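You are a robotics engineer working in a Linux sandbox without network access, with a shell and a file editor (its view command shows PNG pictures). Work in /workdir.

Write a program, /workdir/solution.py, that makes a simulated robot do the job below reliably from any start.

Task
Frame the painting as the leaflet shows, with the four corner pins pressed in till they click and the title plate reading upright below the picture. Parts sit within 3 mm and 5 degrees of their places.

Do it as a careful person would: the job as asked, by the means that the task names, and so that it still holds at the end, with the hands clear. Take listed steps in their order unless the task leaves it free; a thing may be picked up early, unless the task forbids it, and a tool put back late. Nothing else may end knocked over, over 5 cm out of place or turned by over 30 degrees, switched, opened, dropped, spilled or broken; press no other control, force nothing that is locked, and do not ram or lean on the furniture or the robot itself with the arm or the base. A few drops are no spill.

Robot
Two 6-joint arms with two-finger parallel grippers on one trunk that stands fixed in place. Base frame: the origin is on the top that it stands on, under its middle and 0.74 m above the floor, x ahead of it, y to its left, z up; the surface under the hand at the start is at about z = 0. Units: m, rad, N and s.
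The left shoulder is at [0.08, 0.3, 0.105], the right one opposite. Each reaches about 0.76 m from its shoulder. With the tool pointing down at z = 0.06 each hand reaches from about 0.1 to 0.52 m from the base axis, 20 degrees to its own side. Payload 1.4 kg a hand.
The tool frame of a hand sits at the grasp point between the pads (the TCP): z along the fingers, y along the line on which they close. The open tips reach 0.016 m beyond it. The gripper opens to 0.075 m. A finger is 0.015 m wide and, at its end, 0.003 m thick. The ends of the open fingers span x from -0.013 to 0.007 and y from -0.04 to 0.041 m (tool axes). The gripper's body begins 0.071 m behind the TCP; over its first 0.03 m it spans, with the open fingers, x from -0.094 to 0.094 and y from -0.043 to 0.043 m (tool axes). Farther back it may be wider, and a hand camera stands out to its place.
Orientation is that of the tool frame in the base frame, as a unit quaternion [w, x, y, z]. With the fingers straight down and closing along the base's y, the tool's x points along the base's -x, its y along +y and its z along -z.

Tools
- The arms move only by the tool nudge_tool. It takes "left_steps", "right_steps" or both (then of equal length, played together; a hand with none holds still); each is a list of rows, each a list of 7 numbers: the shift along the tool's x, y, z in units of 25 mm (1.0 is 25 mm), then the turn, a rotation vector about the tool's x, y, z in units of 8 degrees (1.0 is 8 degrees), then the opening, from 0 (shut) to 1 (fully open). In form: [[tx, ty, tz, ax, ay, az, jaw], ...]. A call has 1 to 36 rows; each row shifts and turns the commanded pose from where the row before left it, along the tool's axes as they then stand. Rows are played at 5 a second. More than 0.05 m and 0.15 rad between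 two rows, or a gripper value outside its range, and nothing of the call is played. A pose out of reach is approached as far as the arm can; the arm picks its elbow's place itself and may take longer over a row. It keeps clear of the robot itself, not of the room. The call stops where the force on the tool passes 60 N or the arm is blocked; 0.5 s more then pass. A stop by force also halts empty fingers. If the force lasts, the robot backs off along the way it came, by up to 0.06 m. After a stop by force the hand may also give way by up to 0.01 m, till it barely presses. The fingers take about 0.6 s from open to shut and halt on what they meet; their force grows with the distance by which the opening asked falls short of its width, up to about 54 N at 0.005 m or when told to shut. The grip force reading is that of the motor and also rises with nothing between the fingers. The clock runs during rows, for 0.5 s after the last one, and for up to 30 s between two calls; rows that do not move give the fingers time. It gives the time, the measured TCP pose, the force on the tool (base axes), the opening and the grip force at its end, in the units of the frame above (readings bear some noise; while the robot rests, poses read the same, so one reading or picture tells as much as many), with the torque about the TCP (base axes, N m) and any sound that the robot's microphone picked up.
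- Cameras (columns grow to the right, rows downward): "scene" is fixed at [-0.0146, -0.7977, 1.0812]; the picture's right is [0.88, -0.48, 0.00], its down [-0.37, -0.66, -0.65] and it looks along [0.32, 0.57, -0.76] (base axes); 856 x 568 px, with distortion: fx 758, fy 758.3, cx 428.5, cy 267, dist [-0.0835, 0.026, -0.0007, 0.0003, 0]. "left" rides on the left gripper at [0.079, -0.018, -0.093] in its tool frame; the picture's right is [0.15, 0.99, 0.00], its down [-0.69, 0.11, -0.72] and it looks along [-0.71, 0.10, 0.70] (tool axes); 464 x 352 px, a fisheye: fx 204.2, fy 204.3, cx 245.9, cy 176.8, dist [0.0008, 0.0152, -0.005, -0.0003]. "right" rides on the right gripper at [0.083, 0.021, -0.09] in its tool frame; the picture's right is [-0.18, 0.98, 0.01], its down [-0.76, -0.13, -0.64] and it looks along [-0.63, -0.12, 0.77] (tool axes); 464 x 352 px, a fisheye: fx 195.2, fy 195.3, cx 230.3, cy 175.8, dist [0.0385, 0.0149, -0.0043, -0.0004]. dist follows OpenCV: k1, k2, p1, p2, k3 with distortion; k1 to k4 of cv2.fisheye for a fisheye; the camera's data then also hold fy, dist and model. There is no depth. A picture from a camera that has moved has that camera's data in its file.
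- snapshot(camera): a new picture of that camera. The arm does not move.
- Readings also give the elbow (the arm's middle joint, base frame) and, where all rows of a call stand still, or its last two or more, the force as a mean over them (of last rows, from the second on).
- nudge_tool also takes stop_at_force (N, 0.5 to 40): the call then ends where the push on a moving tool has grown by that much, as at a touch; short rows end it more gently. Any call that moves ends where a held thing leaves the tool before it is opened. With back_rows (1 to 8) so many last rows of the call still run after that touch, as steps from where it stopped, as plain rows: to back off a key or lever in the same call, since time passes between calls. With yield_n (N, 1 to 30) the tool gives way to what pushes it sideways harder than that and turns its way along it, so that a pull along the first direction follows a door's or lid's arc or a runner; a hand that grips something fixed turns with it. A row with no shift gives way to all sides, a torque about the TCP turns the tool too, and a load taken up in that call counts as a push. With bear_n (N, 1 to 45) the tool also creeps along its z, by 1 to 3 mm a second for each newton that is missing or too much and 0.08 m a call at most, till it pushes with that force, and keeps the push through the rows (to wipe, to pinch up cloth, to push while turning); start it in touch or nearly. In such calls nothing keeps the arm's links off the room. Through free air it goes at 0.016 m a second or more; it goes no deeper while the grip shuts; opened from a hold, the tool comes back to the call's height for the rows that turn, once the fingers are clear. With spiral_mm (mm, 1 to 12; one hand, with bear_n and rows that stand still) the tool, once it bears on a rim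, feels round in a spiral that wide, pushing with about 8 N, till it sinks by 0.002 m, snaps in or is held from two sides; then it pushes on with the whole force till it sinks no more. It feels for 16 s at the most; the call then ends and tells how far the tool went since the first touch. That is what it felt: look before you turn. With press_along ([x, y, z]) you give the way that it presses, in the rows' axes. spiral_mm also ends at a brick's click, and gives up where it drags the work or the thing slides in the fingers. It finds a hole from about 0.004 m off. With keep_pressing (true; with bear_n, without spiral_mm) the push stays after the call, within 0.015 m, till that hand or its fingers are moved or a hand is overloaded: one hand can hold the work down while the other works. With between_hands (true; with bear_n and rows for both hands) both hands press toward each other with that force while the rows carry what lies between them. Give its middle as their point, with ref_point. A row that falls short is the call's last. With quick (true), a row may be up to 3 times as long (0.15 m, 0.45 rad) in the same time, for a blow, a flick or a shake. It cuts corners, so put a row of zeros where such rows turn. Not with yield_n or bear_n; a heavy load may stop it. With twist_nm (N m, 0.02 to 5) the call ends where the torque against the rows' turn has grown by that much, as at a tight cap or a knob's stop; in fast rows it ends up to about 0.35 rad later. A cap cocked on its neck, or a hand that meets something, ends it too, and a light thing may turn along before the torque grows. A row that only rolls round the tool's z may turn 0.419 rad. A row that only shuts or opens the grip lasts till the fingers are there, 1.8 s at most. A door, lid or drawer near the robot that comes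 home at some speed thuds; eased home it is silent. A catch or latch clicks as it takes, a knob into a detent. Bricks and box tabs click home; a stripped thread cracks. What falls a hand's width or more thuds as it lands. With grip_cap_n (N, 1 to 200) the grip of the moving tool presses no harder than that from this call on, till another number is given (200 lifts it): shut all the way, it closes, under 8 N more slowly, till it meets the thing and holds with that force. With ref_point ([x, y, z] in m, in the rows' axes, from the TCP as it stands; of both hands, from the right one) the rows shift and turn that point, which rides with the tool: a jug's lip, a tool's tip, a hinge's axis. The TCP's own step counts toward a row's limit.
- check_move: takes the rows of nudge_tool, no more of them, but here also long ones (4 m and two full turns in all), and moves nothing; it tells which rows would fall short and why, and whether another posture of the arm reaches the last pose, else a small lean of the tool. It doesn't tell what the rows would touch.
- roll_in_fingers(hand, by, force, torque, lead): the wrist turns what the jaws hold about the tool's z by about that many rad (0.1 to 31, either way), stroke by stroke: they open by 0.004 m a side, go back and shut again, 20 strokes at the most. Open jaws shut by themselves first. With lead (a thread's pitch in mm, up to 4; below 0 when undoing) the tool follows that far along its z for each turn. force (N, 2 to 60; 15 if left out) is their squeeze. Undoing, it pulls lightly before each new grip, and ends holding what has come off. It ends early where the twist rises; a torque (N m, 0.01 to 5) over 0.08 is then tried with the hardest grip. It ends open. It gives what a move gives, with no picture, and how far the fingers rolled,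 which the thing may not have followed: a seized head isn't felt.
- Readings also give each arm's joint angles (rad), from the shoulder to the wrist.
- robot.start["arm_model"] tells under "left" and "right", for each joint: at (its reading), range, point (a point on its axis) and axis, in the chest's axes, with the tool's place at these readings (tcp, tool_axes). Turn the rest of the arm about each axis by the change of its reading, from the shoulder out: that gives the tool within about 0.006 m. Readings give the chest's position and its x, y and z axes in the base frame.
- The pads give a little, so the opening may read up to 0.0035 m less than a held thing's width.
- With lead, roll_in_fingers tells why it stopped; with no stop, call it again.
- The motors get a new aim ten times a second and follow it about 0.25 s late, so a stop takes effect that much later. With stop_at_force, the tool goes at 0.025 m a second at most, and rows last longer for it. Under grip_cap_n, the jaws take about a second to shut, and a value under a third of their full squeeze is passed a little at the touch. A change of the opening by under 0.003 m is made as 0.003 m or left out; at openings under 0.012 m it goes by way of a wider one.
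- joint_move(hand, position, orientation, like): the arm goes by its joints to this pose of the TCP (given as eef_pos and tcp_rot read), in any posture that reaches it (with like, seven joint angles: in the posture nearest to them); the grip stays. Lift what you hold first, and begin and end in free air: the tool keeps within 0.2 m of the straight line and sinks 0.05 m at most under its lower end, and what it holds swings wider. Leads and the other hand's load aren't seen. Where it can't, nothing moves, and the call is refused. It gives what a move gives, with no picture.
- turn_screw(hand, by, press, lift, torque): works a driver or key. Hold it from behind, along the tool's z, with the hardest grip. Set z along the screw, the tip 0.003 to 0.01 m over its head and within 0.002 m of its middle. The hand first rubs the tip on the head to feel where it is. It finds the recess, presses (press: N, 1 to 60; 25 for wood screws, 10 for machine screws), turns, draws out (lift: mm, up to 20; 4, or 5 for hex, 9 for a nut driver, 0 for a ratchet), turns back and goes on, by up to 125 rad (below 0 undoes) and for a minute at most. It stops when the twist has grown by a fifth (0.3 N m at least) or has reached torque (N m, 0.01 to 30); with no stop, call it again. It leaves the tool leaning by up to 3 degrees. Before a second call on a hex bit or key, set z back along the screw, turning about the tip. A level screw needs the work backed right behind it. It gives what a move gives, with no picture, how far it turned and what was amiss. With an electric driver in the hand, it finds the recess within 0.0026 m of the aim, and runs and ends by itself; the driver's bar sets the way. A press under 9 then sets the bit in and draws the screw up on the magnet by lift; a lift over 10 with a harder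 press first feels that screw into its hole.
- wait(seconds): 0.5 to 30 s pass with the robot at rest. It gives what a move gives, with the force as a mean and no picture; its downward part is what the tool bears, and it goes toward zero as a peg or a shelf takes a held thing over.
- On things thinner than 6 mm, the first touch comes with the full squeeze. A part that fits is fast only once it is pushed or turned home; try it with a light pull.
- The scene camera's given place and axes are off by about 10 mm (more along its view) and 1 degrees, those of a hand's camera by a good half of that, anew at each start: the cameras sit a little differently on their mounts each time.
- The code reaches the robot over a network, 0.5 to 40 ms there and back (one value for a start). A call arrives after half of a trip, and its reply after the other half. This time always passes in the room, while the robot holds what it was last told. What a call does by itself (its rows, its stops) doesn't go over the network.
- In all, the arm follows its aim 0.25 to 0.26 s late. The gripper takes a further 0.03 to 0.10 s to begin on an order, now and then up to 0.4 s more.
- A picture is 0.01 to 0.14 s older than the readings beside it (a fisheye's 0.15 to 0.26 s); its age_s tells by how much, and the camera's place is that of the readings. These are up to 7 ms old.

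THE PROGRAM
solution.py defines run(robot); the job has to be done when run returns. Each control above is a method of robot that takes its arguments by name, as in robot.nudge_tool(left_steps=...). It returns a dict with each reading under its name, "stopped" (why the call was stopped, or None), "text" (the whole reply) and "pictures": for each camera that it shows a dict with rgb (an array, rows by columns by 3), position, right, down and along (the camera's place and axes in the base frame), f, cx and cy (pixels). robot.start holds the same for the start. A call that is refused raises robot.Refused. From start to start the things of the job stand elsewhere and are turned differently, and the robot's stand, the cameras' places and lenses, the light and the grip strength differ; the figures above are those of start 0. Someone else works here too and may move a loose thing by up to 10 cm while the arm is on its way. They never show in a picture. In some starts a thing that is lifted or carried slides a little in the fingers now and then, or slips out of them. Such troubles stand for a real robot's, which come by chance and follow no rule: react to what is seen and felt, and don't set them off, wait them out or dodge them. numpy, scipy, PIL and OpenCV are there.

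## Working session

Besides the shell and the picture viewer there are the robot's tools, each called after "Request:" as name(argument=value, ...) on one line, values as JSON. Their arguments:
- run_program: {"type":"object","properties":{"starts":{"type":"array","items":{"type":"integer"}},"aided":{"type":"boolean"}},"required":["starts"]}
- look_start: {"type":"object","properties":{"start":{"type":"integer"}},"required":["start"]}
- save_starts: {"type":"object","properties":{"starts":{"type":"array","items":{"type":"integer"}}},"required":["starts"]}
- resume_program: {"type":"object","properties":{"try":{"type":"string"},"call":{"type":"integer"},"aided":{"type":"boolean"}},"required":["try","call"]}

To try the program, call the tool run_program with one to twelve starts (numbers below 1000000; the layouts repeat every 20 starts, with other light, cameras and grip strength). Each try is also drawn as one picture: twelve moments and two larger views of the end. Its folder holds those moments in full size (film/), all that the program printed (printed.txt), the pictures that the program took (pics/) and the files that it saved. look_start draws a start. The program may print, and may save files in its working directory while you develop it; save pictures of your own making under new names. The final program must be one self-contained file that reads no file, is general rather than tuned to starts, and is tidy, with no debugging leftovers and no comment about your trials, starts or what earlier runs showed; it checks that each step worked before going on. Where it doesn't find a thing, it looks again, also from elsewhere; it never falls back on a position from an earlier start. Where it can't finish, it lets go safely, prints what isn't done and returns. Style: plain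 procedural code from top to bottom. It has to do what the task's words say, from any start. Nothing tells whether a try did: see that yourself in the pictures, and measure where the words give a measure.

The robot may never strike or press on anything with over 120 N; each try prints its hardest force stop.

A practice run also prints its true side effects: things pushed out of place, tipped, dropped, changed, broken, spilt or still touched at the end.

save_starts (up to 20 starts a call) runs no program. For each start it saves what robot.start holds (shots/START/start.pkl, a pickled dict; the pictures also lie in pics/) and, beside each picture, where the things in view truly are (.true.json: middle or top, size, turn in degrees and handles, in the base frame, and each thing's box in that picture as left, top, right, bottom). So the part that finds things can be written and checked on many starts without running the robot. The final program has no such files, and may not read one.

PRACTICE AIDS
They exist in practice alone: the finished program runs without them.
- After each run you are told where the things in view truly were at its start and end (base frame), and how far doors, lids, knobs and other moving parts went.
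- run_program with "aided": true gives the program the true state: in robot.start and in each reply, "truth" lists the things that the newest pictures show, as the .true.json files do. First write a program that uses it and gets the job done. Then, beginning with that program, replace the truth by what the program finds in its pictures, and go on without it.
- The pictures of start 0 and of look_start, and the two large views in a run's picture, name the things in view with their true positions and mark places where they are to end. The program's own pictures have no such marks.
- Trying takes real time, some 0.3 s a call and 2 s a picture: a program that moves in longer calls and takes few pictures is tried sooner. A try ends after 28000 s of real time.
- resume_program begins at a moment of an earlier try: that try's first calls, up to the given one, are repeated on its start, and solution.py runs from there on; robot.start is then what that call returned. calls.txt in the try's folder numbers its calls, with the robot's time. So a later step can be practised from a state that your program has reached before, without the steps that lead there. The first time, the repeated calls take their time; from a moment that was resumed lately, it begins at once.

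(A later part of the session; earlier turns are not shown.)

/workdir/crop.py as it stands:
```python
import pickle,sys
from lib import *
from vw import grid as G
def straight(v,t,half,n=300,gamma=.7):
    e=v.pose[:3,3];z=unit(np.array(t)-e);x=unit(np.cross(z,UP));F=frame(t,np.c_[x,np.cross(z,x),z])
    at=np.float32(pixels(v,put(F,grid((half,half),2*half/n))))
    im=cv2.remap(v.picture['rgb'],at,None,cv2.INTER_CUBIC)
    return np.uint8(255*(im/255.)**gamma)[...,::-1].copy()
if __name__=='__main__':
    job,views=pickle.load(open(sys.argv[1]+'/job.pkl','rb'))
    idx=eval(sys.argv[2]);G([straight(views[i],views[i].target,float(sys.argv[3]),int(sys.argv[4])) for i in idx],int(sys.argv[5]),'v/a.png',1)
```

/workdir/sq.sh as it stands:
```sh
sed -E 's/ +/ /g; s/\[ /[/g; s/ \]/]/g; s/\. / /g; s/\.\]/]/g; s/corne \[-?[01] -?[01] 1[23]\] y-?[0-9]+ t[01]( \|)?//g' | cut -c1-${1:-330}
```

```bash
cd /workdir && cat src/40_vision* | head -150; cat ex/common.py; cat t78.py; cat data.py
```

```text
# ---------------------------------------------------------------- pictures

def make_view(job, name, picture):
    """A picture with the best known pose of its camera, and the part of it that the robot leaves clear."""
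    arm = next((arm for arm in job.arms if arm.name == name), None)
    rgb = np.float32(picture["rgb"] / (1 if arm is None else arm.cast))
    view = SimpleNamespace(picture=picture, rgb=rgb, log=np.log(rgb + 10), arm=arm, pose=stated_pose(picture))
    if arm is None:
        view.clear = np.ones(rgb.shape[:2], np.uint8)
    else:
        view.joints, view.pose = arm.joints, hand_now(arm) @ arm.mount
        view.clear = hand_mask(arm, picture, arm.opening)
    for mate in job.arms:
        if mate is not arm:
            blot(view.clear, picture, inv(view.pose) @ hand_now(mate), hand_solids(mate.opening))
            balls = np.vstack([link_balls(mate, mate.joints), moved(hand_now(mate), hand_shape(mate, 0)[-6:])])
            blot(view.clear, picture, inv(view.pose), [ball[:3] + ball[3] * np.array(list(product((-0.8, 0.8), repeat=3))) for ball in balls])
    view.clear[:2] = view.clear[-2:] = view.clear[:, :2] = view.clear[:, -2:] = 0
    return view


def hand_solids(opening):
    """The gripper as convex pieces, each given by its corners."""
    solids = [list(product((0.007, -0.093), (y, y + 0.025), (-0.083, -0.13))) for y in (-0.05, -0.025, 0, 0.025)]
    for side, pair in product((-1, 1), zip(FINGER_SECTIONS, FINGER_SECTIONS[1:])):
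        solids.append([(x, side * (opening / 2 + y), -back) for back, near, far, thick in pair
                       for x in (near, far) for y in (0, thick)])
    return solids


def blot(clear, picture, pose, solids):
    for solid in solids:
        corners = put(pose, solid)
        if (unit(corners)[:, 2] > 0.3).any():
            hull = cv2.convexHull(np.int32(project(picture, corners) * 16))
            cv2.fillConvexPoly(clear, hull, 0, shift=4)
            cv2.polylines(clear, [hull], True, 0, 2, shift=4)


def hand_mask(arm, picture, opening):
    """The part of a hand camera's picture that neither the lens's rim nor the gripper hides."""
    height, width = picture["rgb"].shape[:2]
    clear = cv2.circle(np.zeros((height, width), np.uint8), (int(picture["cx"]), int(picture["cy"])), width // 2 - 10, 1, -1)
    blot(clear, picture, inv(arm.mount), hand_solids(opening))
    return clear


def look(job, name):
    return make_view(job, name, job.robot.snapshot(camera=name)["pictures"][name])


def from_above(eye, target):
    return unit(eye - target)[2]


def unblocked(eye, points, balls):
    """Which points have none of the balls between them and the eye."""
    way, centres = unit(points - eye), balls[:, :3] - eye
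    along = way @ centres.T
    return ~((norm(centres) ** 2 - along ** 2 < (balls[:, 3] + 0.002) ** 2) & (along > 0) & (along < norm(points - eye)[:, None])).any(1)


def go_and_look(job, arm, points, distance, liking=from_above, height=0.06, farthest=1.5):
    """Bring a hand's camera to where it sees the points well, the first one above all. Returns a view or None."""
    picture = arm.lens
    blank = SimpleNamespace(picture=picture, clear=cv2.erode(hand_mask(arm, picture, FULL_OPENING), np.ones((21, 21)), borderValue=0))
    bearing = math.atan2(*(points[0] - arm.base)[1::-1])
    mate, options = other(job, arm), []
    theirs = np.vstack([link_balls(mate, mate.joints), moved(hand_now(mate), hand_shape(mate, mate.opening))])
    for lean, side, roll, x, y, away in job.dice.uniform([-0.5, -1, -2, -0.7, -0.8, 0.9], [1.1, 1, 2, 0.7, 0.1, farthest], (1800, 6)):
        hand = flat(*points[0], bearing) @ turn(y=-lean) @ turn(x=side) @ turn(z=roll) @ DOWN
        hand = hand @ frame(-put(arm.mount, unit(np.array([x, y, 1])) * distance * away))
        joints = joints_for(arm, hand)
        if slack(arm, joints) > 0.08:
            blank.pose = hand @ arm.mount
            cost = 0.4 * away + 0.03 * np.abs(joints - arm.joints).max()
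            seen = in_sight(blank, points) & unblocked(blank.pose[:3, 3], points, theirs)
            options.append((2 * seen.mean() + liking(blank.pose[:3, 3], points[0]) - cost, joints, hand))
    shape, things, ways = hand_shape(arm, FULL_OPENING), clutter(job), 0
    for _, joints, hand in sorted(options, key=lambda option: -option[0]):
        balls = moved(hand, shape)
        if gap(balls, floors(job)) > height and gap(balls, things) > 0.02 and elbow_room(job, arm, joints, FULL_OPENING) > 0.025:
            path, ways = find_way(job, arm, joints), ways + 1
            if path is not None:
                follow(job, arm, path, FULL_OPENING)
                return look(job, arm.name)
            if ways == 3:
                break
    return None


def pixels(view, points):
    return project(view.picture, put(inv(view.pose), points))


def sample(image, at):
    """The image's values at any array of pixel positions."""
    count = at.size // 2
    padded = np.zeros((count // 128 + 1, 128, 2), np.float32)
    padded.reshape(-1, 2)[:count] = at.reshape(-1, 2)
    values = cv2.remap(image, padded, None, cv2.INTER_LINEAR).reshape((-1,) + image.shape[2:])
    return values[:count].reshape(at.shape[:-1] + image.shape[2:])


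def in_sight(view, points):
    return sample(view.clear, pixels(view, points)) > 0


def on_plane(view, at, pose):
    """Where the rays through pixels meet the pose's x-y plane, in that pose's frame."""
    camera = inv(pose) @ view.pose
    way = rays(view.picture, at) @ camera[:3, :3].T
    return camera[:3, 3] - way * (camera[2, 3] / np.minimum(way[..., 2:], -1e-3))


def grid(half, cell):
    """Points of a flat grid round the origin; x runs along the columns, y along the rows."""
    x, y = np.meshgrid(*[np.arange(-round(h / cell), round(h / cell) + 1) * cell for h in half])
    return np.stack([x, y, 0 * x], -1)


def blur(image, sigma):
    return cv2.GaussianBlur(np.float32(image), (0, 0), sigma)


def hues(log):
    """Redness and yellowness, which shadows leave nearly alone."""
    return np.stack([log[..., 0] - log[..., 1], log[..., 1] - log[..., 2]], -1)


def warmth(log):
    return log @ np.float32([1, -0.7, -0.3])


def brass(log):
    """Yellowness that is neither that of red wood nor that of green grass."""
    red = log[..., 0] - log[..., 1]
    return log[..., 1] - log[..., 2] - 0.8 * red + 4 * np.minimum(red + 0.04, 0)


def solve(residuals, count, steps=6):
    """Robust Gauss-Newton. residuals(x) gives (measured, prior) terms in units of their expected error."""
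    x = np.zeros(count)
    for i in range(steps):
        measured, prior = residuals(x)
        both = np.r_[measured, prior]
        slope = np.stack([np.concatenate(residuals(x + 1e-6 * e)) - both for e in np.eye(count)], 1) / 1e-6
        spread = max(1.5, 1.5 * np.median(np.abs(measured))) if len(measured) and i < steps - 2 else 1.5
        weight = np.r_[1 / (1 + (measured / spread) ** 2), np.ones(len(prior))]
        normal = slope.T @ (slope * weight[:, None])


import pickle, time, traceback
whole = run
np.set_printoptions(legacy="1.25", precision=4, suppress=True, linewidth=200)
OUT = open("out.txt", "w")
def say(*a, **k):
    print(*a, file=OUT, flush=True, **k)
def save(job, name, extra=None):
    r = job.robot; job.robot = None
    pickle.dump((job, extra), open(name, "wb"))
    job.robot = r
def load(robot, path):
    job, extra = pickle.load(open(path, "rb"))
    job.robot = robot
    return job, extra
def slim(view):
    v = SimpleNamespace(**vars(view)); v.rgb = None; v.log = None
    return v
def run(robot):
    try:
        main(robot)
    except Exception:
        say(traceback.format_exc())
def eye_posture(job, arm, eye, target, floor=0.04, room=0.01, tries=600, spread=0.5):
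    rng = np.random.default_rng(0); best = None
    for _ in range(tries):
        z = unit(np.array(target, float) - eye); x = unit(np.cross(z, rng.normal(size=3)))
        off = rng.uniform([-spread, -spread], [0.1, spread])
        cam = frame(eye, np.c_[x, np.cross(z, x), z]) @ turn(*off)
        h = cam @ inv(arm.mount); j = joints_for(arm, h)
        if slack(arm, j) < 0.06: continue
        if gap(moved(h, hand_shape(arm, arm.jaw)), floors(job)) < floor or elbow_room(job, arm, j, arm.jaw) < room: continue
        c = norm(off + [0.2, 0]) + 0.1 * np.abs(j - arm.joints).max()
        if best is None or c < best[0]: best = c, j
    return None if best is None else best[1]
def peek(job, arm, eye, target, **k):
    j = eye_posture(job, arm, np.array(eye, float), target, **k)
    if j is None: say("no posture", eye); return None
    try: travel(job, arm, j)
    except Trouble as t: say(t); return None
    return look(job, arm.name)
def tell(job, name):
    for t in job.robot.snapshot(camera="scene")["truth"]:
        if name in t["name"]: say("   truth", t["name"], t["centre"], put(inv(job.painting), t["centre"]) * 1000, t["yaw"], t["tilt"])
def fat(v):
    v.rgb = np.float32(v.picture['rgb'] / getattr(v.arm, 'cast', 1)); v.log = np.log(v.rgb + 10); return v
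def mm(off):
    return f"{np.round(off[:3, 3] * 1000, 2)} {np.round(rotvec(off) / DEG, 2)}"
def survey(job, arm, tag):
    s = job.scale
    pts = np.vstack([job.painting[:3, 3], put(job.painting, grid(MOUNT * s + 0.02, 0.04).reshape(-1, 3))])
    park(job, other(job, arm)); vs = []
    for k in (-1, 1):
        v = go_and_look(job, arm, pts, 0.21, liking=lambda eye, t: unit(eye - t) @ unit(job.painting[:3, :3] @ (0.4 * k, 0, 1)), height=0.06)
        (anchor if vs else follow_painting)(job, v); vs.append(v)
    for p in job.parts:
        if p.seat is None or not p.is_rail: continue
        g = job.painting @ p.seat
        R = [locate(job, p, vs, raised(g, h), g, (3, 3, 2, 1, 1.5, 1), 10) for h in ((0, .009, .018) if p.kind == "short" else (0,))]
        p.pose, sc = max(R, key=lambda r: r[1])
        say(tag, p.kind, round(sc, 2), [((put(inv(job.painting) @ p.pose, (k * p.span * s, 0, 0)) - put(p.seat, (k * p.span * s, 0, 0))) * 1000).round(1) for k in (-1, 1)])
    return vs
def fixjob(job):
    for arm in job.arms:
        a = make_arm(pickle.load(open("/workdir/shots/2/start.pkl", "rb")), arm.name); arm.zero, arm.sense = a.zero, a.sense
def truth(job, tag, names=("rail",)):
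    if "truth" not in job.robot.start: return say()
    T = job.robot.snapshot(camera="scene").get("truth")
    if T is None: return
    p = [t for t in T if "paint" in t["name"]]
    if not p: return
    P = flat(*p[0]["centre"][:2], p[0]["foot_top_z"][1] - .0036, heading(job.painting))
    out = []
    for t in T:
        c = put(inv(P), t["centre"]) * 1000
        if any(n in t["name"] for n in names) and abs(c[0]) < 160 and abs(c[1]) < 130:
            c[:2] -= np.where(abs(c[:2]) > 60, np.sign(c[:2]) * CORNER * job.scale * 1000, 0)
            out.append(f"{t['name'][:5]} {c.round(0)} y{wrapped(t['yaw'] - p[0]['yaw'], 90):.0f} t{t['tilt']}")
    say("   T", tag, "paint", ((P - job.painting)[:3, 3] * 1000).round(0), " | ".join(out))
KEPT = [0]
def keep(tag, job, part, views):
    views = views if isinstance(views, list) else [views]
    KEPT[0] += 1
    h = job.holds; job.holds = {}
    save(job, f"k{KEPT[0]:03d}_{tag}.pkl", (part, [slim(v) for v in views])); job.holds = h
def mark(job, name):
    h = job.holds; job.holds = {}; save(job, f"m{job.robot.n}.pkl"); job.holds = h
    say("=== MARK", name, "call", job.robot.n, "t", job.robot.t, "real", round(time.time() - T0), "cpu", round(time.process_time()))
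T0 = time.time()
class Counting:
    def __init__(self, robot, n): self.r, self.n, self.t, self.start, self.Refused = robot, n, 0, robot.start, robot.Refused
    def nudge_tool(self, **k):
        self.n += 1; r = self.r.nudge_tool(**k); self.t = r["time_s"]
        odd = {k: v for k, v in r.items() if "hear" in k or "reach" in k}
        if odd or r["stopped"]: say("   !", self.n, odd, r["stopped"])
        return r
    def snapshot(self, **k): self.n += 1; return self.r.snapshot(**k)
def run(robot):
    try:
        main(Counting(robot, globals().get("CALL", 0)))
    except Exception:
        say(traceback.format_exc())
def renew(job):
    """bring an old pickled job up to date"""
    job.holds = {}
    for a in job.arms: a.snags = getattr(a, "snags", [])
    for p in job.parts: p.tries = getattr(p, "tries", 0)
    for p in job.parts:
        q = make_part(p.name, p.kind)
        for k in ("solids", "boxes", "points", "middle"):
            if hasattr(q, k): setattr(p, k, getattr(q, k))
    return job
_renew = renew
def renew(job):
    for a in job.arms: a.tips_seen = getattr(a, "tips_seen", None)
    return _renew(job)
_renew2 = renew
def renew(job):
    job.site = getattr(job, "site", job.board); job.time = getattr(job, "time", 0.0)
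    for p in job.parts: p.missed, p.creep, p.time = getattr(p, "missed", []), getattr(p, "creep", np.zeros(3)), getattr(p, "time", 0.0)
    return _renew2(job)
_play = play
LOGF = open("log.pkl", "wb")
def play(job, arm, path, jaw=None):
    r = _play(job, arm, path, jaw)
    pickle.dump((job.robot.n, arm.name, aimed(arm), arm.joints.copy(), arm.force.copy(), np.array(r[arm.name + "_wrist_force"]), np.array(r[arm.name + "_moment"]), [f.name for f in traceback.extract_stack()[-5:-1]]), LOGF); LOGF.flush()
    return r
_renew3 = renew
def renew(job):
    for p in job.parts: p.restless = getattr(p, "restless", False)
    return _renew3(job)
_renew4 = renew
def renew(job):
    for p in job.parts: p.laps = getattr(p, "laps", 0); p.missed = [m for m in p.missed if np.ndim(m) == 2]
    return _renew4(job)
from data import *
def feat(job,part,pose,v):
    c=put(pose,UP*.006*job.scale); e=unit(v.pose[:3,3]-c); a=unit(np.cross(e,[.3,.5,.8])); P=put(frame(c,np.c_[a,np.cross(e,a),e]),grid((.003,.003),.0015).reshape(-1,3))
    L=sample(v.log,pixels(v,P)); h=np.median(hues(L),0); return np.r_[h,np.median(brass(L)),np.median(L[:,1])]
T=[]
for d in sorted(glob.glob('runs/06[17]*')+glob.glob('runs/051*')):
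    F=[]
    for f in sorted(glob.glob(d+'/k*_again.pkl'))[:70]:
        job,(part,vs)=pickle.load(open(f,'rb'))
        if part.kind=='pin' and part.score>.76:
            job,part,vs=K(f); v=vs[0]
            pose,s=locate(job,part,[v],part.pose,level_frame(part,part.pose),(4,5,1,.1,1,5),6)
            if s>.74: F.append(feat(job,part,pose,v))
    if F: F=np.array(F); print(d[5:],len(F),F.min(0).round(2),np.median(F,0).round(2),F.max(0).round(2))
for f in [f'runs/067_start49/k0{n}_again.pkl' for n in (59,76,77,80)]+['runs/067_start60/k080_again.pkl','runs/061_start55/k022_again.pkl']:
    job,part,vs=K(f); print(f[-20:],feat(job,part,part.pose,vs[0]).round(2))
import glob
from crop import *
np.set_printoptions(precision=3,suppress=True,linewidth=200)
def fat(v):
    v.rgb=np.float32(v.picture['rgb']/getattr(v.arm,'cast',1));v.log=np.log(v.rgb+10);return v
def get(n):
    f=sorted(glob.glob(f'/workdir/runs/01[5-8]_start{n}/job.pkl'))[-1]
    job,(cv,sv,t0,t1)=pickle.load(open(f,'rb'))
    balance_colours(job,[fat(v) for v in cv])
    return job,[fat(v) for v in sv],t0,t1
def show(job,part,v,pose,K=5,size=(300,300),centre=(0,0,0)):
    u=pixels(v,put(pose,centre));c=np.array(size)/2
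    im=cv2.warpAffine(v.picture['rgb'],np.array([[K,0,c[0]-K*u[0]],[0,K,c[1]-K*u[1]]]),size,flags=cv2.INTER_CUBIC);im=np.uint8(255*(im/255)**.65)[...,::-1].copy()
    P=outline_of(job,part,pose,False)(v.pose[:3,3])[:,:3]
    for q,ok in zip(pixels(v,P),in_sight(v,P)): cv2.circle(im,np.int32(np.round((q-u)*K+c)),1,(0,255,0) if ok else (255,0,0),-1)
    return im
def K(f):
    job,(part,vs)=pickle.load(open(f,'rb')); return job,part,[fat(v) for v in vs]
def plan_crop(v,pose,half,n=160,gamma=.7):
    at=np.float32(pixels(v,put(pose,grid((half,half),2*half/n)[::-1])))
    return np.uint8(255*(cv2.remap(v.picture['rgb'],at,None,cv2.INTER_CUBIC)/255.)**gamma)[...,::-1].copy()
def mm(off):
    return f"{np.round(off[:3, 3] * 1000, 2)} {np.round(rotvec(off) / DEG, 2)}"
def fresh(part):
    q=make_part(part.name,part.kind); part.solids,part.points,part.boxes=q.solids,q.points,q.boxes
def show2(job,part,v,poses,marks,centre,K=5,size=(330,400)):
    u=pixels(v,centre);c=np.array(size)/2
    im=cv2.warpAffine(v.picture['rgb'],np.array([[K,0,c[0]-K*u[0]],[0,K,c[1]-K*u[1]]]),size,flags=cv2.INTER_CUBIC);im=np.uint8(255*(im/255)**.65)[...,::-1].copy()
    for pose,col in zip(poses,[(0,255,0),(0,0,255)]):
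        P=outline_of(job,part,pose,False)(v.pose[:3,3])[:,:3]
        for q,ok in zip(pixels(v,P),in_sight(v,P)): cv2.circle(im,np.int32(np.round((q-u)*K+c)),1,col if ok else (255,0,0),-1)
    for q in pixels(v,marks): cv2.circle(im,np.int32(np.round((q-u)*K+c)),1,(255,255,0),-1)
    return im
_K=K
def K(f):
    job,part,vs=_K(f)
    for a in job.arms: a.snags=[]
    return job,part,vs
_K2=K
def K(f):
    job,part,vs=_K2(f)
    job.site = getattr(job, "site", job.board); job.time = getattr(job, "time", 0.0)
    for p in job.parts: p.missed, p.creep, p.time = getattr(p, "missed", []), getattr(p, "creep", np.zeros(3)), getattr(p, "time", 0.0)
    return job,part,vs
```

```bash
cd /workdir && cat src/30_motion* src/20_room*
```

```text
# ---------------------------------------------------------------- moving

SETTLING_ROWS = 2
STIFFNESS = np.array([400, 400, 300, 13, 13, 13])  # N m / rad, of the joints


class Trouble(Exception):
    """A step did not work out."""


def hand_now(arm):
    return hand_of(arm, arm.joints)


def take_readings(job, reply):
    job.time = reply["time_s"]
    job.clicks += any(sound in str(reply.get("heard")) for sound in ("snap", "click"))
    for arm in job.arms:
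        arm.joints = arm.zero + arm.sense * np.array(reply[arm.name + "_joint angles"])[USED_JOINTS]
        arm.opening = reply[arm.name + "_opening"]
        arm.force = np.array(reply.get(arm.name + "_mean force", reply[arm.name + "_wrist_force"]))


def play(job, arm, path, jaw=None):
    """Command a list of postures, one a row, and let the arm come to rest. Returns the reply, with "cut" set if it ended early."""
    arm.jaw = min(max(arm.jaw if jaw is None else jaw, 0.0), FULL_OPENING)
    rows = []
    for joints in [*path] + [path[-1]] * SETTLING_ROWS:
        goal = tool_of(arm, joints)
        shift, spin = (goal - arm.aim)[:3, 3], rotvec(inv(arm.aim) @ goal)
        count = 1 + int(max(norm(shift) / 0.045, norm(spin) / 0.14))
        for i in range(count):
            axes = arm.aim[:3, :3] @ rot(spin * i / count)
            rows.append(np.r_[shift @ axes / count / 0.025, spin / count / (8 * DEG), arm.jaw / FULL_OPENING].tolist())
        arm.aim = goal
    for first in range(0, len(rows), 36):
        reply = job.robot.nudge_tool(**{arm.name + "_steps": rows[first:first + 36]})
        take_readings(job, reply)
        reply["cut"] = bool(reply["stopped"]) or "out of reach" in reply["text"]
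        if reply["cut"]:
            arm.aim = tool_of(arm, arm.joints)
            arm.opening *= "left the tool" not in str(reply["stopped"])
            break
    return reply


def still_held(arm):
    part = arm.held
    if part is not None and arm.opening < 0.003:
        part.pose = part.grip = arm.held = None
        raise Trouble(f"the {part.name} slipped out of the fingers")


def aimed(arm):
    return joints_of(arm, arm.aim)


def set_jaw(job, arm, opening):
    play(job, arm, [aimed(arm)], opening)


def pause(job, arm, seconds):
    play(job, arm, [aimed(arm)] * max(1, round(5 * seconds) - 5))


def line(arm, start, goal, step=0.012):
    """Postures along a straight line between two poses of the hand."""
    spin = rotvec(inv(start) @ goal)
    count = 1 + int(max(norm((goal - start)[:3, 3]), 0.15 * norm(spin)) / step)
    return [joints_for(arm, frame(start[:3, 3] * (1 - t) + goal[:3, 3] * t, start[:3, :3] @ rot(spin * t)))
            for t in np.linspace(0, 1, count + 1)[1:]]


def glide(job, arm, goal, step=0.012):
    """Move the hand in a straight line from where it truly is, allowing for the lag by which it trails its command."""
    lag = aimed(arm) - arm.joints
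    return play(job, arm, [joints + lag for joints in line(arm, hand_now(arm), goal, step)])


def shift(job, arm, by, step=0.012):
    """Move the hand's command by a vector without turning it."""
    start = hand_of(arm, aimed(arm))
    return play(job, arm, line(arm, start, frame(by) @ start, step))


def steer(job, arm, point, target, tolerance, tries):
    """Bring a point of the hand to a target in free air, by the readings. Tells whether it got there."""
    for attempt in range(tries + 1):
        miss = target - put(hand_now(arm), point)
        if norm(miss * [1, 1, 0.7]) < tolerance:
            return True
        if attempt == tries or arm.force[2] > 11:
            return False
        shift(job, arm, miss * (0.5 if attempt else 0.8), 0.006)


def swing(arm, start, goal, arch):
    """Postures eased from one to another, with the shoulder lifting the hand by an arch on the way."""
    a, b = tool_of(arm, start), tool_of(arm, goal)
    turning = max(norm(rotvec(inv(a) @ b)), np.abs(goal - start).max(), 2 * arch)
    count = 2 + int(max(norm((a - b)[:3, 3]) / 0.028, turning / 0.09))
    t = (1 - np.cos(np.linspace(0, np.pi, count + 1)[1:, None])) / 2
    path = start + (goal - start) * t
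    path[:, 1] -= arch * 2 * np.sqrt(t * (1 - t))[:, 0]
    return list(np.clip(path, arm.low + 0.02, arm.high - 0.02))


def is_free(job, arm, path):
    """Whether a path keeps a safe distance from everything; near its ends, as much as they do."""
    load, things = load_of(job, arm), clutter(job) + floors(job)
    opening = max(arm.jaw, arm.opening)
    shape = hand_shape(arm, opening) if load is None else np.vstack([hand_shape(arm, opening), load])

    def room(joints):
        return np.array([gap(moved(hand_of(arm, joints), shape), things), elbow_room(job, arm, joints, opening, load)])

    ends = [(joints, room(joints) - 0.004) for joints in (path[0], path[-1])]
    return all((room(joints) >= np.min([[0.025] * 2] + [had + 0.03 * np.abs(joints - end).max() for end, had in ends], axis=0)).all()
               for joints in path[2::4] + path[::4] + path[1::2])


def posture(arm, bearing, radius, height, lean=0.0, roll=0.0):
    """Joints that put the fingertips at a bearing and radius from the arm's foot, leaning outward."""
    return joints_for(arm, flat(*arm.base[:2], height, bearing) @ frame((radius, 0, 0)) @ turn(y=-lean) @ turn(z=roll) @ DOWN)


def find_way(job, arm, goal):
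    """A path through free air to a posture, or None."""
    start = aimed(arm)
    for attempt in range(150):
        stops = [start, goal]
        for share in ([], [0.5], [0.0, 1.0])[(attempt > 3) + (attempt > 50)]:
            near = start + (goal - start) * share
            via = posture(arm, near[0], *job.dice.uniform([0.25, 0.1, 0.1], [0.42, 0.18, 0.4]), near[5])
            stops.insert(-1, np.clip(via + job.dice.normal(size=6) * [0.25, 0, 0, 0, 0.2, 0.6], arm.low + 0.05, arm.high - 0.05))
        path = [joints for a, b in zip(stops, stops[1:]) for joints in swing(arm, a, b, 0.1 * (attempt % 4))]
        if is_free(job, arm, [start] + path):
            return path + [goal]
    return None


def follow(job, arm, path, jaw=None):
    """Go along a path. The fingers close on the way, or open at its end as far as there is room."""
    if path is None:
        raise Trouble(f"the {arm.name} arm has no free way")
    jaw = arm.jaw if jaw is None else jaw
    reply = play(job, arm, path, min(jaw, arm.jaw))
    if reply["cut"]:
        still_held(arm)
        arm.snags.append(path[-1])
        play(job, arm, path[np.argmin(norm(path - arm.joints))::-1][1:] or path[:1])
        raise Trouble(f"the {arm.name} arm was held up: {reply['stopped'] or 'out of reach'}")
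    # Rows are relative, so the tracked command would drift from the robot's if the readings did not pull it back.
    arm.aim = tool_of(arm, 0.7 * path[-1] + 0.3 * arm.joints)
    for opening in np.arange(jaw, arm.jaw + 0.003, -0.01):
        if elbow_room(job, arm, arm.joints, opening, alone=True) > 0:
            return set_jaw(job, arm, opening)


def travel(job, arm, goal, jaw=None):
    follow(job, arm, find_way(job, arm, goal), jaw)


def park(job, arm):
    goal = posture(arm, arm.side * 25 * DEG, 0.27, 0.16, 0.25)
    if np.abs(goal - arm.joints).max() > 0.05:
        travel(job, arm, goal)


# ---------------------------------------------------------------- keeping clear of things

def block(pose, low, high):
    """An obstacle: a box between two corners given in the pose's frame."""
    low, high = np.array(low, float), np.array(high, float)
    return inv(pose @ frame((low + high) / 2)), (high - low) / 2


def distance_to(obstacle, points):
    over = np.abs(put(obstacle[0], points)) - obstacle[1]
    return norm(np.maximum(over, 0)) + np.minimum(over.max(-1), 0)


def gap(balls, obstacles):
    """The least room between balls (x, y, z, radius) and obstacles."""
    return min([(distance_to(o, balls[:, :3]) - balls[:, 3]).min() for o in obstacles], default=1.0)


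def moved(pose, balls):
    return np.c_[put(pose, balls[:, :3]), balls[:, 3]]


@lru_cache
def hand_balls(opening):
    """Fingers and gripper body as balls in the hand's frame, whose origin lies between the fingertips."""
    balls = []
    for back, near, far, thick in FINGER_SECTIONS:
        for x, side in product(np.linspace(near - thick / 2, far + thick / 2, 4), (-1, 1)):
            balls.append([x, side * (opening + thick) / 2, -max(back, thick / 2, -1.1 * x), thick / 2])
    balls += [[x, y, -0.105, 0.014] for x in (-0.005, -0.043, -0.081) for y in (-0.03, 0.0, 0.03)]
    balls += [[-0.044, 0, -back, 0.032] for back in (0.13, 0.17)]
    return np.array(balls)


def hand_shape(arm, opening):
    camera = put(arm.mount, (0, 0, -0.016))
    stalk = np.linspace(camera, [-0.044, 0, -0.135], 5)[1:4]
    return np.vstack([hand_balls(round(opening, 3)), np.c_[stalk, [0.008] * 3], np.r_[camera, 0.017]])


def link_balls(arm, joints):
    shoulder, elbow, pitch, wrist = put(arm.stand, links_of(arm, joints + arm.offset))
    motor = wrist + 0.045 * rot([0, 0, joints[0]]) @ rot([0, joints[1:4].sum(), 0])[:, 0]
    centres = np.vstack([np.linspace(shoulder, elbow, 6), np.linspace(elbow, pitch, 6)[1:], wrist, motor])
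    return np.c_[centres, np.full(len(centres), 0.04)]


def leaflet(job):
    return block(job.site @ frame((0, 0.17, TABLE_TOP)) @ turn(x=-35 * DEG), (-0.211, 0, 0), (0.211, 0.025, 0.33))


def furniture(job):
    """What stands about and has to be given a wide berth: leaflet, walls, shelves, the robot's mast and the arms' feet."""
    things = [leaflet(job),
              block(flat(*job.site[:3, 3], -np.pi / 2), (-2, 0.37, -1), (2, 1, 1)),
              block(job.site, (-1, -0.3, -1), (-0.62, 1, 1)),
              block(frame(), (-1, -2, -1), (-0.11, 2, 1)),
              block(frame(), (-0.2, -0.085, -0.1), (0.085, 0.085, 0.9))]
    return things + [block(frame(arm.base), (-0.085, -0.075, -0.2), (0.077, 0.075, 0.02)) for arm in job.arms]


def fixtures(job):
    """The painting and the two holder blocks on the board."""
    return [block(pose, np.multiply(low, job.scale), np.multiply(high, job.scale))
            for pose, (low, high) in zip([job.painting] * 2 + [job.board] * 2, FIXTURES)]


def floors(job):
    return [block(job.board, np.r_[-BOARD, -0.1] * job.scale, np.r_[BOARD, BOARD_TOP] * job.scale),
            block(job.board, (-2, -2, -0.5), (2, 2, TABLE_TOP * job.scale))]


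def clutter(job, but=None):
    """Fixtures, a margin over the canvas, and all parts that lie somewhere."""
    lying = [part for part in job.parts if part is not but and part.pose is not None and part.grip is None]
    canvas = block(job.painting, np.r_[-CANVAS, 0] * job.scale, np.r_[CANVAS, CANVAS_TOP + 0.0018] * job.scale)
    return fixtures(job) + [canvas] + [block(part.pose, low * job.scale, high * job.scale)
                                       for part in lying for low, high in part.boxes]


def part_balls(job, part):
    """A part as balls in its own frame."""
    balls = []
    for low, high in part.boxes:
        radius = np.sort(high - low)[1] / 2
        inset = np.minimum(radius, (high - low) / 2)
        count = 2 + int(norm(high - low - 2 * inset) / max(radius, 0.006))
        balls += [[*centre, radius] for centre in np.linspace(low + inset, high - inset, count)]
    return np.array(balls) * job.scale


def other(job, arm):
    return job.arms[arm is job.arms[0]]


def elbow_room(job, arm, joints, opening, load=None, alone=False):
    """The room that the arm and its load have from the furniture and from the robot itself."""
    shape = hand_shape(arm, opening) if load is None else np.vstack([hand_shape(arm, opening), load])
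    hand, links = moved(hand_of(arm, joints), shape), link_balls(arm, joints)
    mate = other(job, arm)
    theirs = np.vstack([link_balls(mate, mate.joints), moved(hand_now(mate), hand_shape(mate, mate.jaw)[::-3])])
    mine = np.vstack([hand, links[4:]])
    apart = [(cdist(a[:, :3], b[:, :3]) - a[:, 3, None] - b[:, 3]).min() for a, b in ((mine, theirs), (hand, links[:6]))]
    return min(gap(mine, furniture(job)), 1.0 if alone else apart[0] - 0.015, apart[1] - 0.022)


def load_of(job, arm):
    return None if arm.held is None else moved(arm.held.grip, part_balls(job, arm.held))
```

```bash
cd /workdir && cat src/59_holes* | sed -n 30,95p; cat st.sh; cat ex/p7.py ex/full.py; grep -n "def make_job" -A14 src/*.py
```

```text
    if len(pairs) > 1:
        old, new = (flat(*ends.mean(0), math.atan2(*(ends[-1] - ends[0])[1::-1])) for ends in (pairs[:, 0], pairs[:, 1]))
        if abs(heading(new @ inv(old))) < 8 * DEG and norm(put(new @ inv(old), pairs[:, 0]) - pairs[:, 1]).max() < 0.002:
            job.board = new @ inv(old) @ job.board


def holes_of(job, part, pose):
    """The upper ends of a rail's two pin holes."""
    return put(pose, np.array([[k * part.span, 0, RAIL_HEIGHT / (1 + (part.kind == "long"))] for k in (-1, 1)]) * job.scale)


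def shift_by_holes(job, part, views, pose):
    """The shift along its length that brings a rail's holes to where the views show them, or None."""
    places = grid((0.08, 0.002), 0.001)
    dark = [max(0.0, pose[2, 2]) * np.max([darkness(view, pose, places.reshape(-1, 3) + hole, HOLE_RADIUS * job.scale) for view in views], axis=0)
            for hole in holes_of(job, part, frame())]
    dark, shifts = np.reshape(dark, (2,) + places.shape[:2]).max(1), places[0, :, 0]
    worth = np.where(np.abs(shifts) < 0.024, dark.sum(0), 2 * dark.min(0)) - 5 * np.abs(shifts)
    return pose[:3, 0] * shifts[worth.argmax()] if worth.max() > 0.45 else None


# ---------------------------------------------------------------- reading the plate

@lru_cache
def lettering():
    """The title as it stands on the plate's face, in half millimetres, bottom row first."""
    image = cv2.putText(np.zeros((200, 900), np.uint8), TITLE, (20, 150), cv2.FONT_HERSHEY_SIMPLEX, 4, 255, 16)
    x, y, width, height = cv2.boundingRect(image)
    return blur(np.pad(cv2.resize(image[y:y + height, x:x + width][::-1], (111, 17), interpolation=cv2.INTER_AREA), 3), 1.3)


def ink_on(job, pose, view, half):
    """A flat picture of the plane of the plate's face, or None where the view does not show it."""
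    face = put(pose, (grid(half, 0.0005) + UP * PLATE[2]) * job.scale)
    if unit(view.pose[:3, 3] - pose[:3, 3]) @ pose[:3, 2] < 0.35 or in_sight(view, face).mean() < 0.8:
        return None
    return -sample(grey(view), pixels(view, face))


def with_title(job, part, pose, score, view):
    """Turn a plate's pose the way that its title reads, and let the title count toward its score."""
    ink = ink_on(job, pose, view, (0.034, 0.009)) if part.kind == "plate" else None
    if ink is None:
        return pose, score
    upright, inverted = (cv2.matchTemplate(way_up, lettering(), cv2.TM_CCOEFF_NORMED).max() for way_up in (ink, ink[::-1, ::-1].copy()))
    return pose @ turn(z=np.pi * (inverted > max(0.4, upright + 0.05))), score + 0.5 * (max(upright, inverted) - 0.4)


def title_shift(job, pose, views):
    """How far from a pose the plate lies by its title, in that pose's axes; None unless two views show the title upright there."""
    normal, total, count = 0.02 * np.eye(3), np.zeros(3), 0
    for view in views:
        ink = ink_on(job, pose, view, (0.039, 0.016))
        if ink is not None:
            matches = cv2.matchTemplate(ink, lettering(), cv2.TM_CCOEFF_NORMED)
            _, likeness, _, peak = cv2.minMaxLoc(matches)
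            way = unit(put(inv(pose), view.pose[:3, 3]))
            across = (np.eye(3) - np.outer(way, way)) * (likeness > 0.47)
            normal += across
            total += across[:, :2] @ (peak - np.subtract(matches.shape[::-1], 1) / 2) * 0.0005
            count += across.any()
    return np.linalg.solve(normal, total) if count > 1 else None
for d in runs/$1_start*; do echo "== ${d#runs/}"; grep -E "MARK|TROUBLE|! [0-9]+ .*(stopped|thud|reach)|Error" $d/out.txt | sed -E 's/^.*(! [0-9]+ )/\1/; s/=== MARK ([a-z_]{1,7})[a-z_]* call ([0-9]+) t ([0-9]+).*real ([0-9]+).*/\1@\2/; s/stopped in row [0-9]+ //; s/; the commanded.*//; s/TROUBLE (the|a) /T:/; s/\{\} //' | cut -c1-90 | uniq | tr '\n' ';'; echo; grep MARK $d/out.txt | tail -1 | sed 's/.* t /t /'; grep "T END" $d/out.txt | bash sq.sh 400 | sed 's/corne //g'; cat $d/printed.txt; done
CALL = 543
def main(robot):
    job, _ = load(robot, "/workdir/runs/054_start28/m543.pkl"); renew(job)
    job.parts = [p for p in job.parts if p.pose is None or p.pose[0, 3] > 0]
    persist(job, set_pin, sorted(SIGNS)[1])
    persist(job, set_pin, sorted(SIGNS)[3])
    persist(job, set_plate)
_make_job = make_job
JOB = []
def make_job(robot):
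    JOB.append(_make_job(robot)); return JOB[0]
def main(robot):
    whole(robot)
    truth(JOB[0], "END", ("rail", "pin", "plate"))
src/55_calibrate.py:121:def make_job(robot):
src/55_calibrate.py-122-    job = SimpleNamespace(robot=robot, arms=[make_arm(robot.start, name) for name in ("left", "right")], holds={}, clicks=0,
src/55_calibrate.py-123-                          parts=[make_part(name, kind) for name, kind, count in KIT for _ in range(count)],
src/55_calibrate.py-124-                          painting=AHEAD, site=AHEAD, board=AHEAD, scale=0.97, dice=np.random.default_rng(0))
src/55_calibrate.py-125-    take_readings(job, robot.start)
src/55_calibrate.py-126-    for arm in job.arms:
src/55_calibrate.py-127-        arm.lens = robot.start["pictures"][arm.name]
src/55_calibrate.py-128-        arm.stated_mount = inv(arm.aim) @ stated_pose(arm.lens)
src/55_calibrate.py-129-        arm.mount = inv(arm.tip) @ arm.stated_mount
src/55_calibrate.py-130-    return job
src/55_calibrate.py-131-
src/55_calibrate.py-132-
```

```bash
cd /workdir && tail -n 60 runs/067_start49/out.txt | cut -c1-170 | head -70; echo ------; tail -n 45 runs/067_start60/out.txt | cut -c1-170
```

```text
plan corner pin [ 0.396  0.02  -0.001] (9.5, False)
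take corner pin right score 0.88 [ 0.87 -2.32 -0.2 ] [-0.08  0.01  0.16] cost 9.5 [ 0.13  0.49 -0.86]
  down [-10.95  -5.8    8.47] [ 1.86 -3.25 -1.47] 8 12.2  opening 0.0244 0.016 [-7.33 -3.79  2.42] [ 1.86 -3.25 -1.47]
  creep [ 0.1 -0.1  0. ] 4.4
plan corner pin [ 0.396  0.02  -0.001] (10.4, False)
take corner pin right score 0.87 [-0.73 -1.89 -0.9 ] [ 0.45  0.29 -0.89] cost 10.4 [ 0.13  0.49 -0.86]
  down [-9.94 -4.78 11.64] [ 0.99 -0.84 -0.66] 6 14.4  opening 0.0244 0.016 [-6.03 -2.45  4.28] [ 0.99 -0.84 -0.66]
plan corner pin [ 0.396  0.02  -0.001] (11.9, False)
take corner pin right score 0.83 [ 1.08 -3.3   0.23] [-0.11  0.02  0.69] cost 11.9 [-0.04  0.15 -0.99]
  down [ 1.21 -0.2  -1.9 ] [ 0.21  0.01 -0.14] 2 0.0  opening 0.0048 0.0051 [ 0.48 -0.51 -2.96] [ 0.4  -0.2  -0.14]
  in hand 0.87 [ 0.8   0.01 -0.13] [ 0.    0.17 -0.03] 0.0048
  creep [ 0.1  0.1 -0. ] 4.3
plan corner pin [ 0.499 -0.158 -0.005] (5.0, True)
take corner pin right score 0.84 [-2.69  0.52 -1.1 ] [ 0.39 -0.05  0.53] cost 5.0 [-0.04 -0.59 -0.81]
  down [0.7  0.08 0.49] [ 0.02 -0.07  0.03] 2 0.0  opening 0.0152 0.016 [ 0.48 -0.13  0.06] [-0.02 -0.06  0.1 ]
  in hand 0.78 [-0.07 -0.15 -0.28] [ 0.   -0.29 -0.01] 0.0152
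    view right True [] [ 4.  3. 17.]    view left True [[0.2, 1.8, 1.9]] [-16.  -5.  10.]    view left True [[1.6, 1.2, 1.7]] [-16.  12.  11.]  sight 0.92 [-0.16  0.5  36
  dip 8 [0.  0.4 2.4] 0.2 1 ->[-0.4  0.4  0.6]1[-0.4 -0.5 -0.9]1[ 0.3 -0.7 -2.9]2[ 0.4 -1.  -4.8]2[-1.1 -0.8 -5.7]2o[-0.8  0.8 -5.8]1o[-0.1  0.3 -7.1]1o[  0.1   0.9 -10.2
   T  paint [ 1. -1. -3.] corne [-0. -0. 21.] y-42 t0 | corne [ 0. -0. 12.] y-27 t0 | corne [-1. -1. 12.] y10 t0
  press right 0.81 [ 0.16 -0.43  9.84] [ 1.62  0.52 -0.  ] [ 0.  0. -1.] 0.0156[-0.1  0.1 -1.3]7o[-0.7  0.2 -6.2]5   ! 753 {'heard': 'snap'} None
[-0.4 -0.1 -8.5]7[-0.8 -0.6 -9.7]17   T  paint [ 2. -0. -2.] corne [-1. -1. 12.] y-42 t0 | corne [-0.  0. 12.] y-27 t0 | corne [ 0.  0. 12.] y10 t0
=== MARK set_pin call 758 t 1720.7 real 1383 cpu 254
  not at its place corner pin 0.46
  not at its place corner pin 0.49
  creep [ 2.3 -1.2 -0. ] 7.7
plan corner pin [ 0.174 -0.105 -0.003] (6.1, True)
  not at its place corner pin 0.09
  not at its place corner pin 0.39
TROUBLE the corner pin could not be picked up
=== MARK set_pin call 835 t 1959.1 real 1571 cpu 333
TROUBLE the corner pin could not be picked up
=== MARK set_pin call 835 t 1959.1 real 1592 cpu 354
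TROUBLE the corner pin could not be picked up
=== MARK set_pin call 835 t 1959.1 real 1613 cpu 375
TROUBLE the corner pin could not be picked up
=== MARK set_pin call 835 t 1959.1 real 1635 cpu 397
TROUBLE the corner pin could not be picked up
=== MARK set_pin call 835 t 1959.1 real 1657 cpu 419
TROUBLE the corner pin could not be picked up
=== MARK set_pin call 835 t 1959.1 real 1679 cpu 441
TROUBLE the corner pin could not be picked up
=== MARK set_pin call 835 t 1959.1 real 1702 cpu 463
TROUBLE the corner pin could not be picked up
=== MARK set_pin call 835 t 1959.1 real 1725 cpu 487
TROUBLE the corner pin could not be picked up
=== MARK set_pin call 835 t 1959.1 real 1749 cpu 510
TROUBLE the corner pin could not be picked up
=== MARK set_pin call 835 t 1959.1 real 1773 cpu 534
TROUBLE the corner pin could not be picked up
=== MARK set_pin call 835 t 1959.1 real 1796 cpu 557
TROUBLE the corner pin could not be picked up
=== MARK set_pin call 835 t 1959.1 real 1819 cpu 580
TROUBLE the corner pin could not be picked up
=== MARK set_pin call 835 t 1959.1 real 1843 cpu 604
TROUBLE the corner pin could not be picked up
=== MARK set_pin call 835 t 1959.1 real 1867 cpu 628
TROUBLE the corner pin could not be picked up
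=== MARK set_pin call 835 t 1959.1 real 1891 cpu 652
=== MARK withdraw call 837 t 1991.3 real 1901 cpu 652
   T END paint [ 1. -1. -0.] drill [-1. -0.  9.] y0 t0 | long  [-0.  0.  9.] y0 t0 | short [-0. -1.  9.] y0 t0 | short [-1. -1.  9.] y0 t0 | corne [-1. -1. 12.] y-42 t0 |
------
TROUBLE the corner pin lies where no hand can get at it
=== MARK set_pin call 779 t 1719.2 real 1325 cpu 285
  creep [-0.1 -0.1 -0. ] 4.3
plan corner pin [ 0.256  0.328 -0.005] None
TROUBLE the corner pin lies where no hand can get at it
=== MARK set_pin call 783 t 1736.3 real 1343 cpu 296
  creep [-0.   0.1 -0. ] 4.3
plan corner pin [ 0.253  0.328 -0.005] None
TROUBLE the corner pin lies where no hand can get at it
=== MARK set_pin call 787 t 1753.8 real 1361 cpu 307
  creep [-0.1 -0.2 -0. ] 4.3
plan corner pin [ 0.256  0.327 -0.005] None
TROUBLE the corner pin lies where no hand can get at it
=== MARK set_pin call 791 t 1772.0 real 1379 cpu 318
  creep [ 0.2 -0.1 -0. ] 4.3
plan corner pin [ 0.256  0.329 -0.005] None
TROUBLE the corner pin lies where no hand can get at it
=== MARK set_pin call 795 t 1791.4 real 1399 cpu 329
  creep [-0.  -0.1  0. ] 4.4
plan corner pin [ 0.255  0.328 -0.005] None
TROUBLE the corner pin lies where no hand can get at it
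=== MARK set_pin call 799 t 1809.9 real 1418 cpu 341
  creep [-0.3  0.1  0. ] 4.4
plan corner pin [ 0.253  0.328 -0.004] None
TROUBLE the corner pin lies where no hand can get at it
=== MARK set_pin call 803 t 1827.7 real 1436 cpu 352
  creep [ 0.9  0.2 -0. ] 4.3
plan corner pin [ 0.252  0.327 -0.006] None
TROUBLE the corner pin lies where no hand can get at it
=== MARK set_pin call 807 t 1847.8 real 1455 cpu 363
  creep [-0.1 -0.   0. ] 4.4
plan corner pin [ 0.255  0.327 -0.004] None
TROUBLE the corner pin lies where no hand can get at it
=== MARK set_pin call 811 t 1867.8 real 1475 cpu 374
  creep [-0.1 -0.2 -0. ] 4.3
plan corner pin [ 0.252  0.327 -0.005] None
TROUBLE the corner pin lies where no hand can get at it
=== MARK set_pin call 815 t 1885.2 real 1494 cpu 385
  not at its place corner pin 0.06
  creep [ 0.4 -1.1  0. ] 4.3
plan corner pin [ 0.253  0.326 -0.005] None
TROUBLE the corner pin lies where no hand can get at it
=== MARK set_pin call 833 t 1951.7 real 1541 cpu 402
=== MARK withdraw call 836 t 1967.9 real 1547 cpu 402
   T END paint [-1.  2. -2.] drill [ 0. -0.  9.] y0 t0 | long  [-1.  0.  9.] y0 t0 | short [-0.  0.  9.] y0 t0 | short [-1. -1.  9.] y0 t0 | corne [-1. -1. 12.] y-17 t0 |
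```

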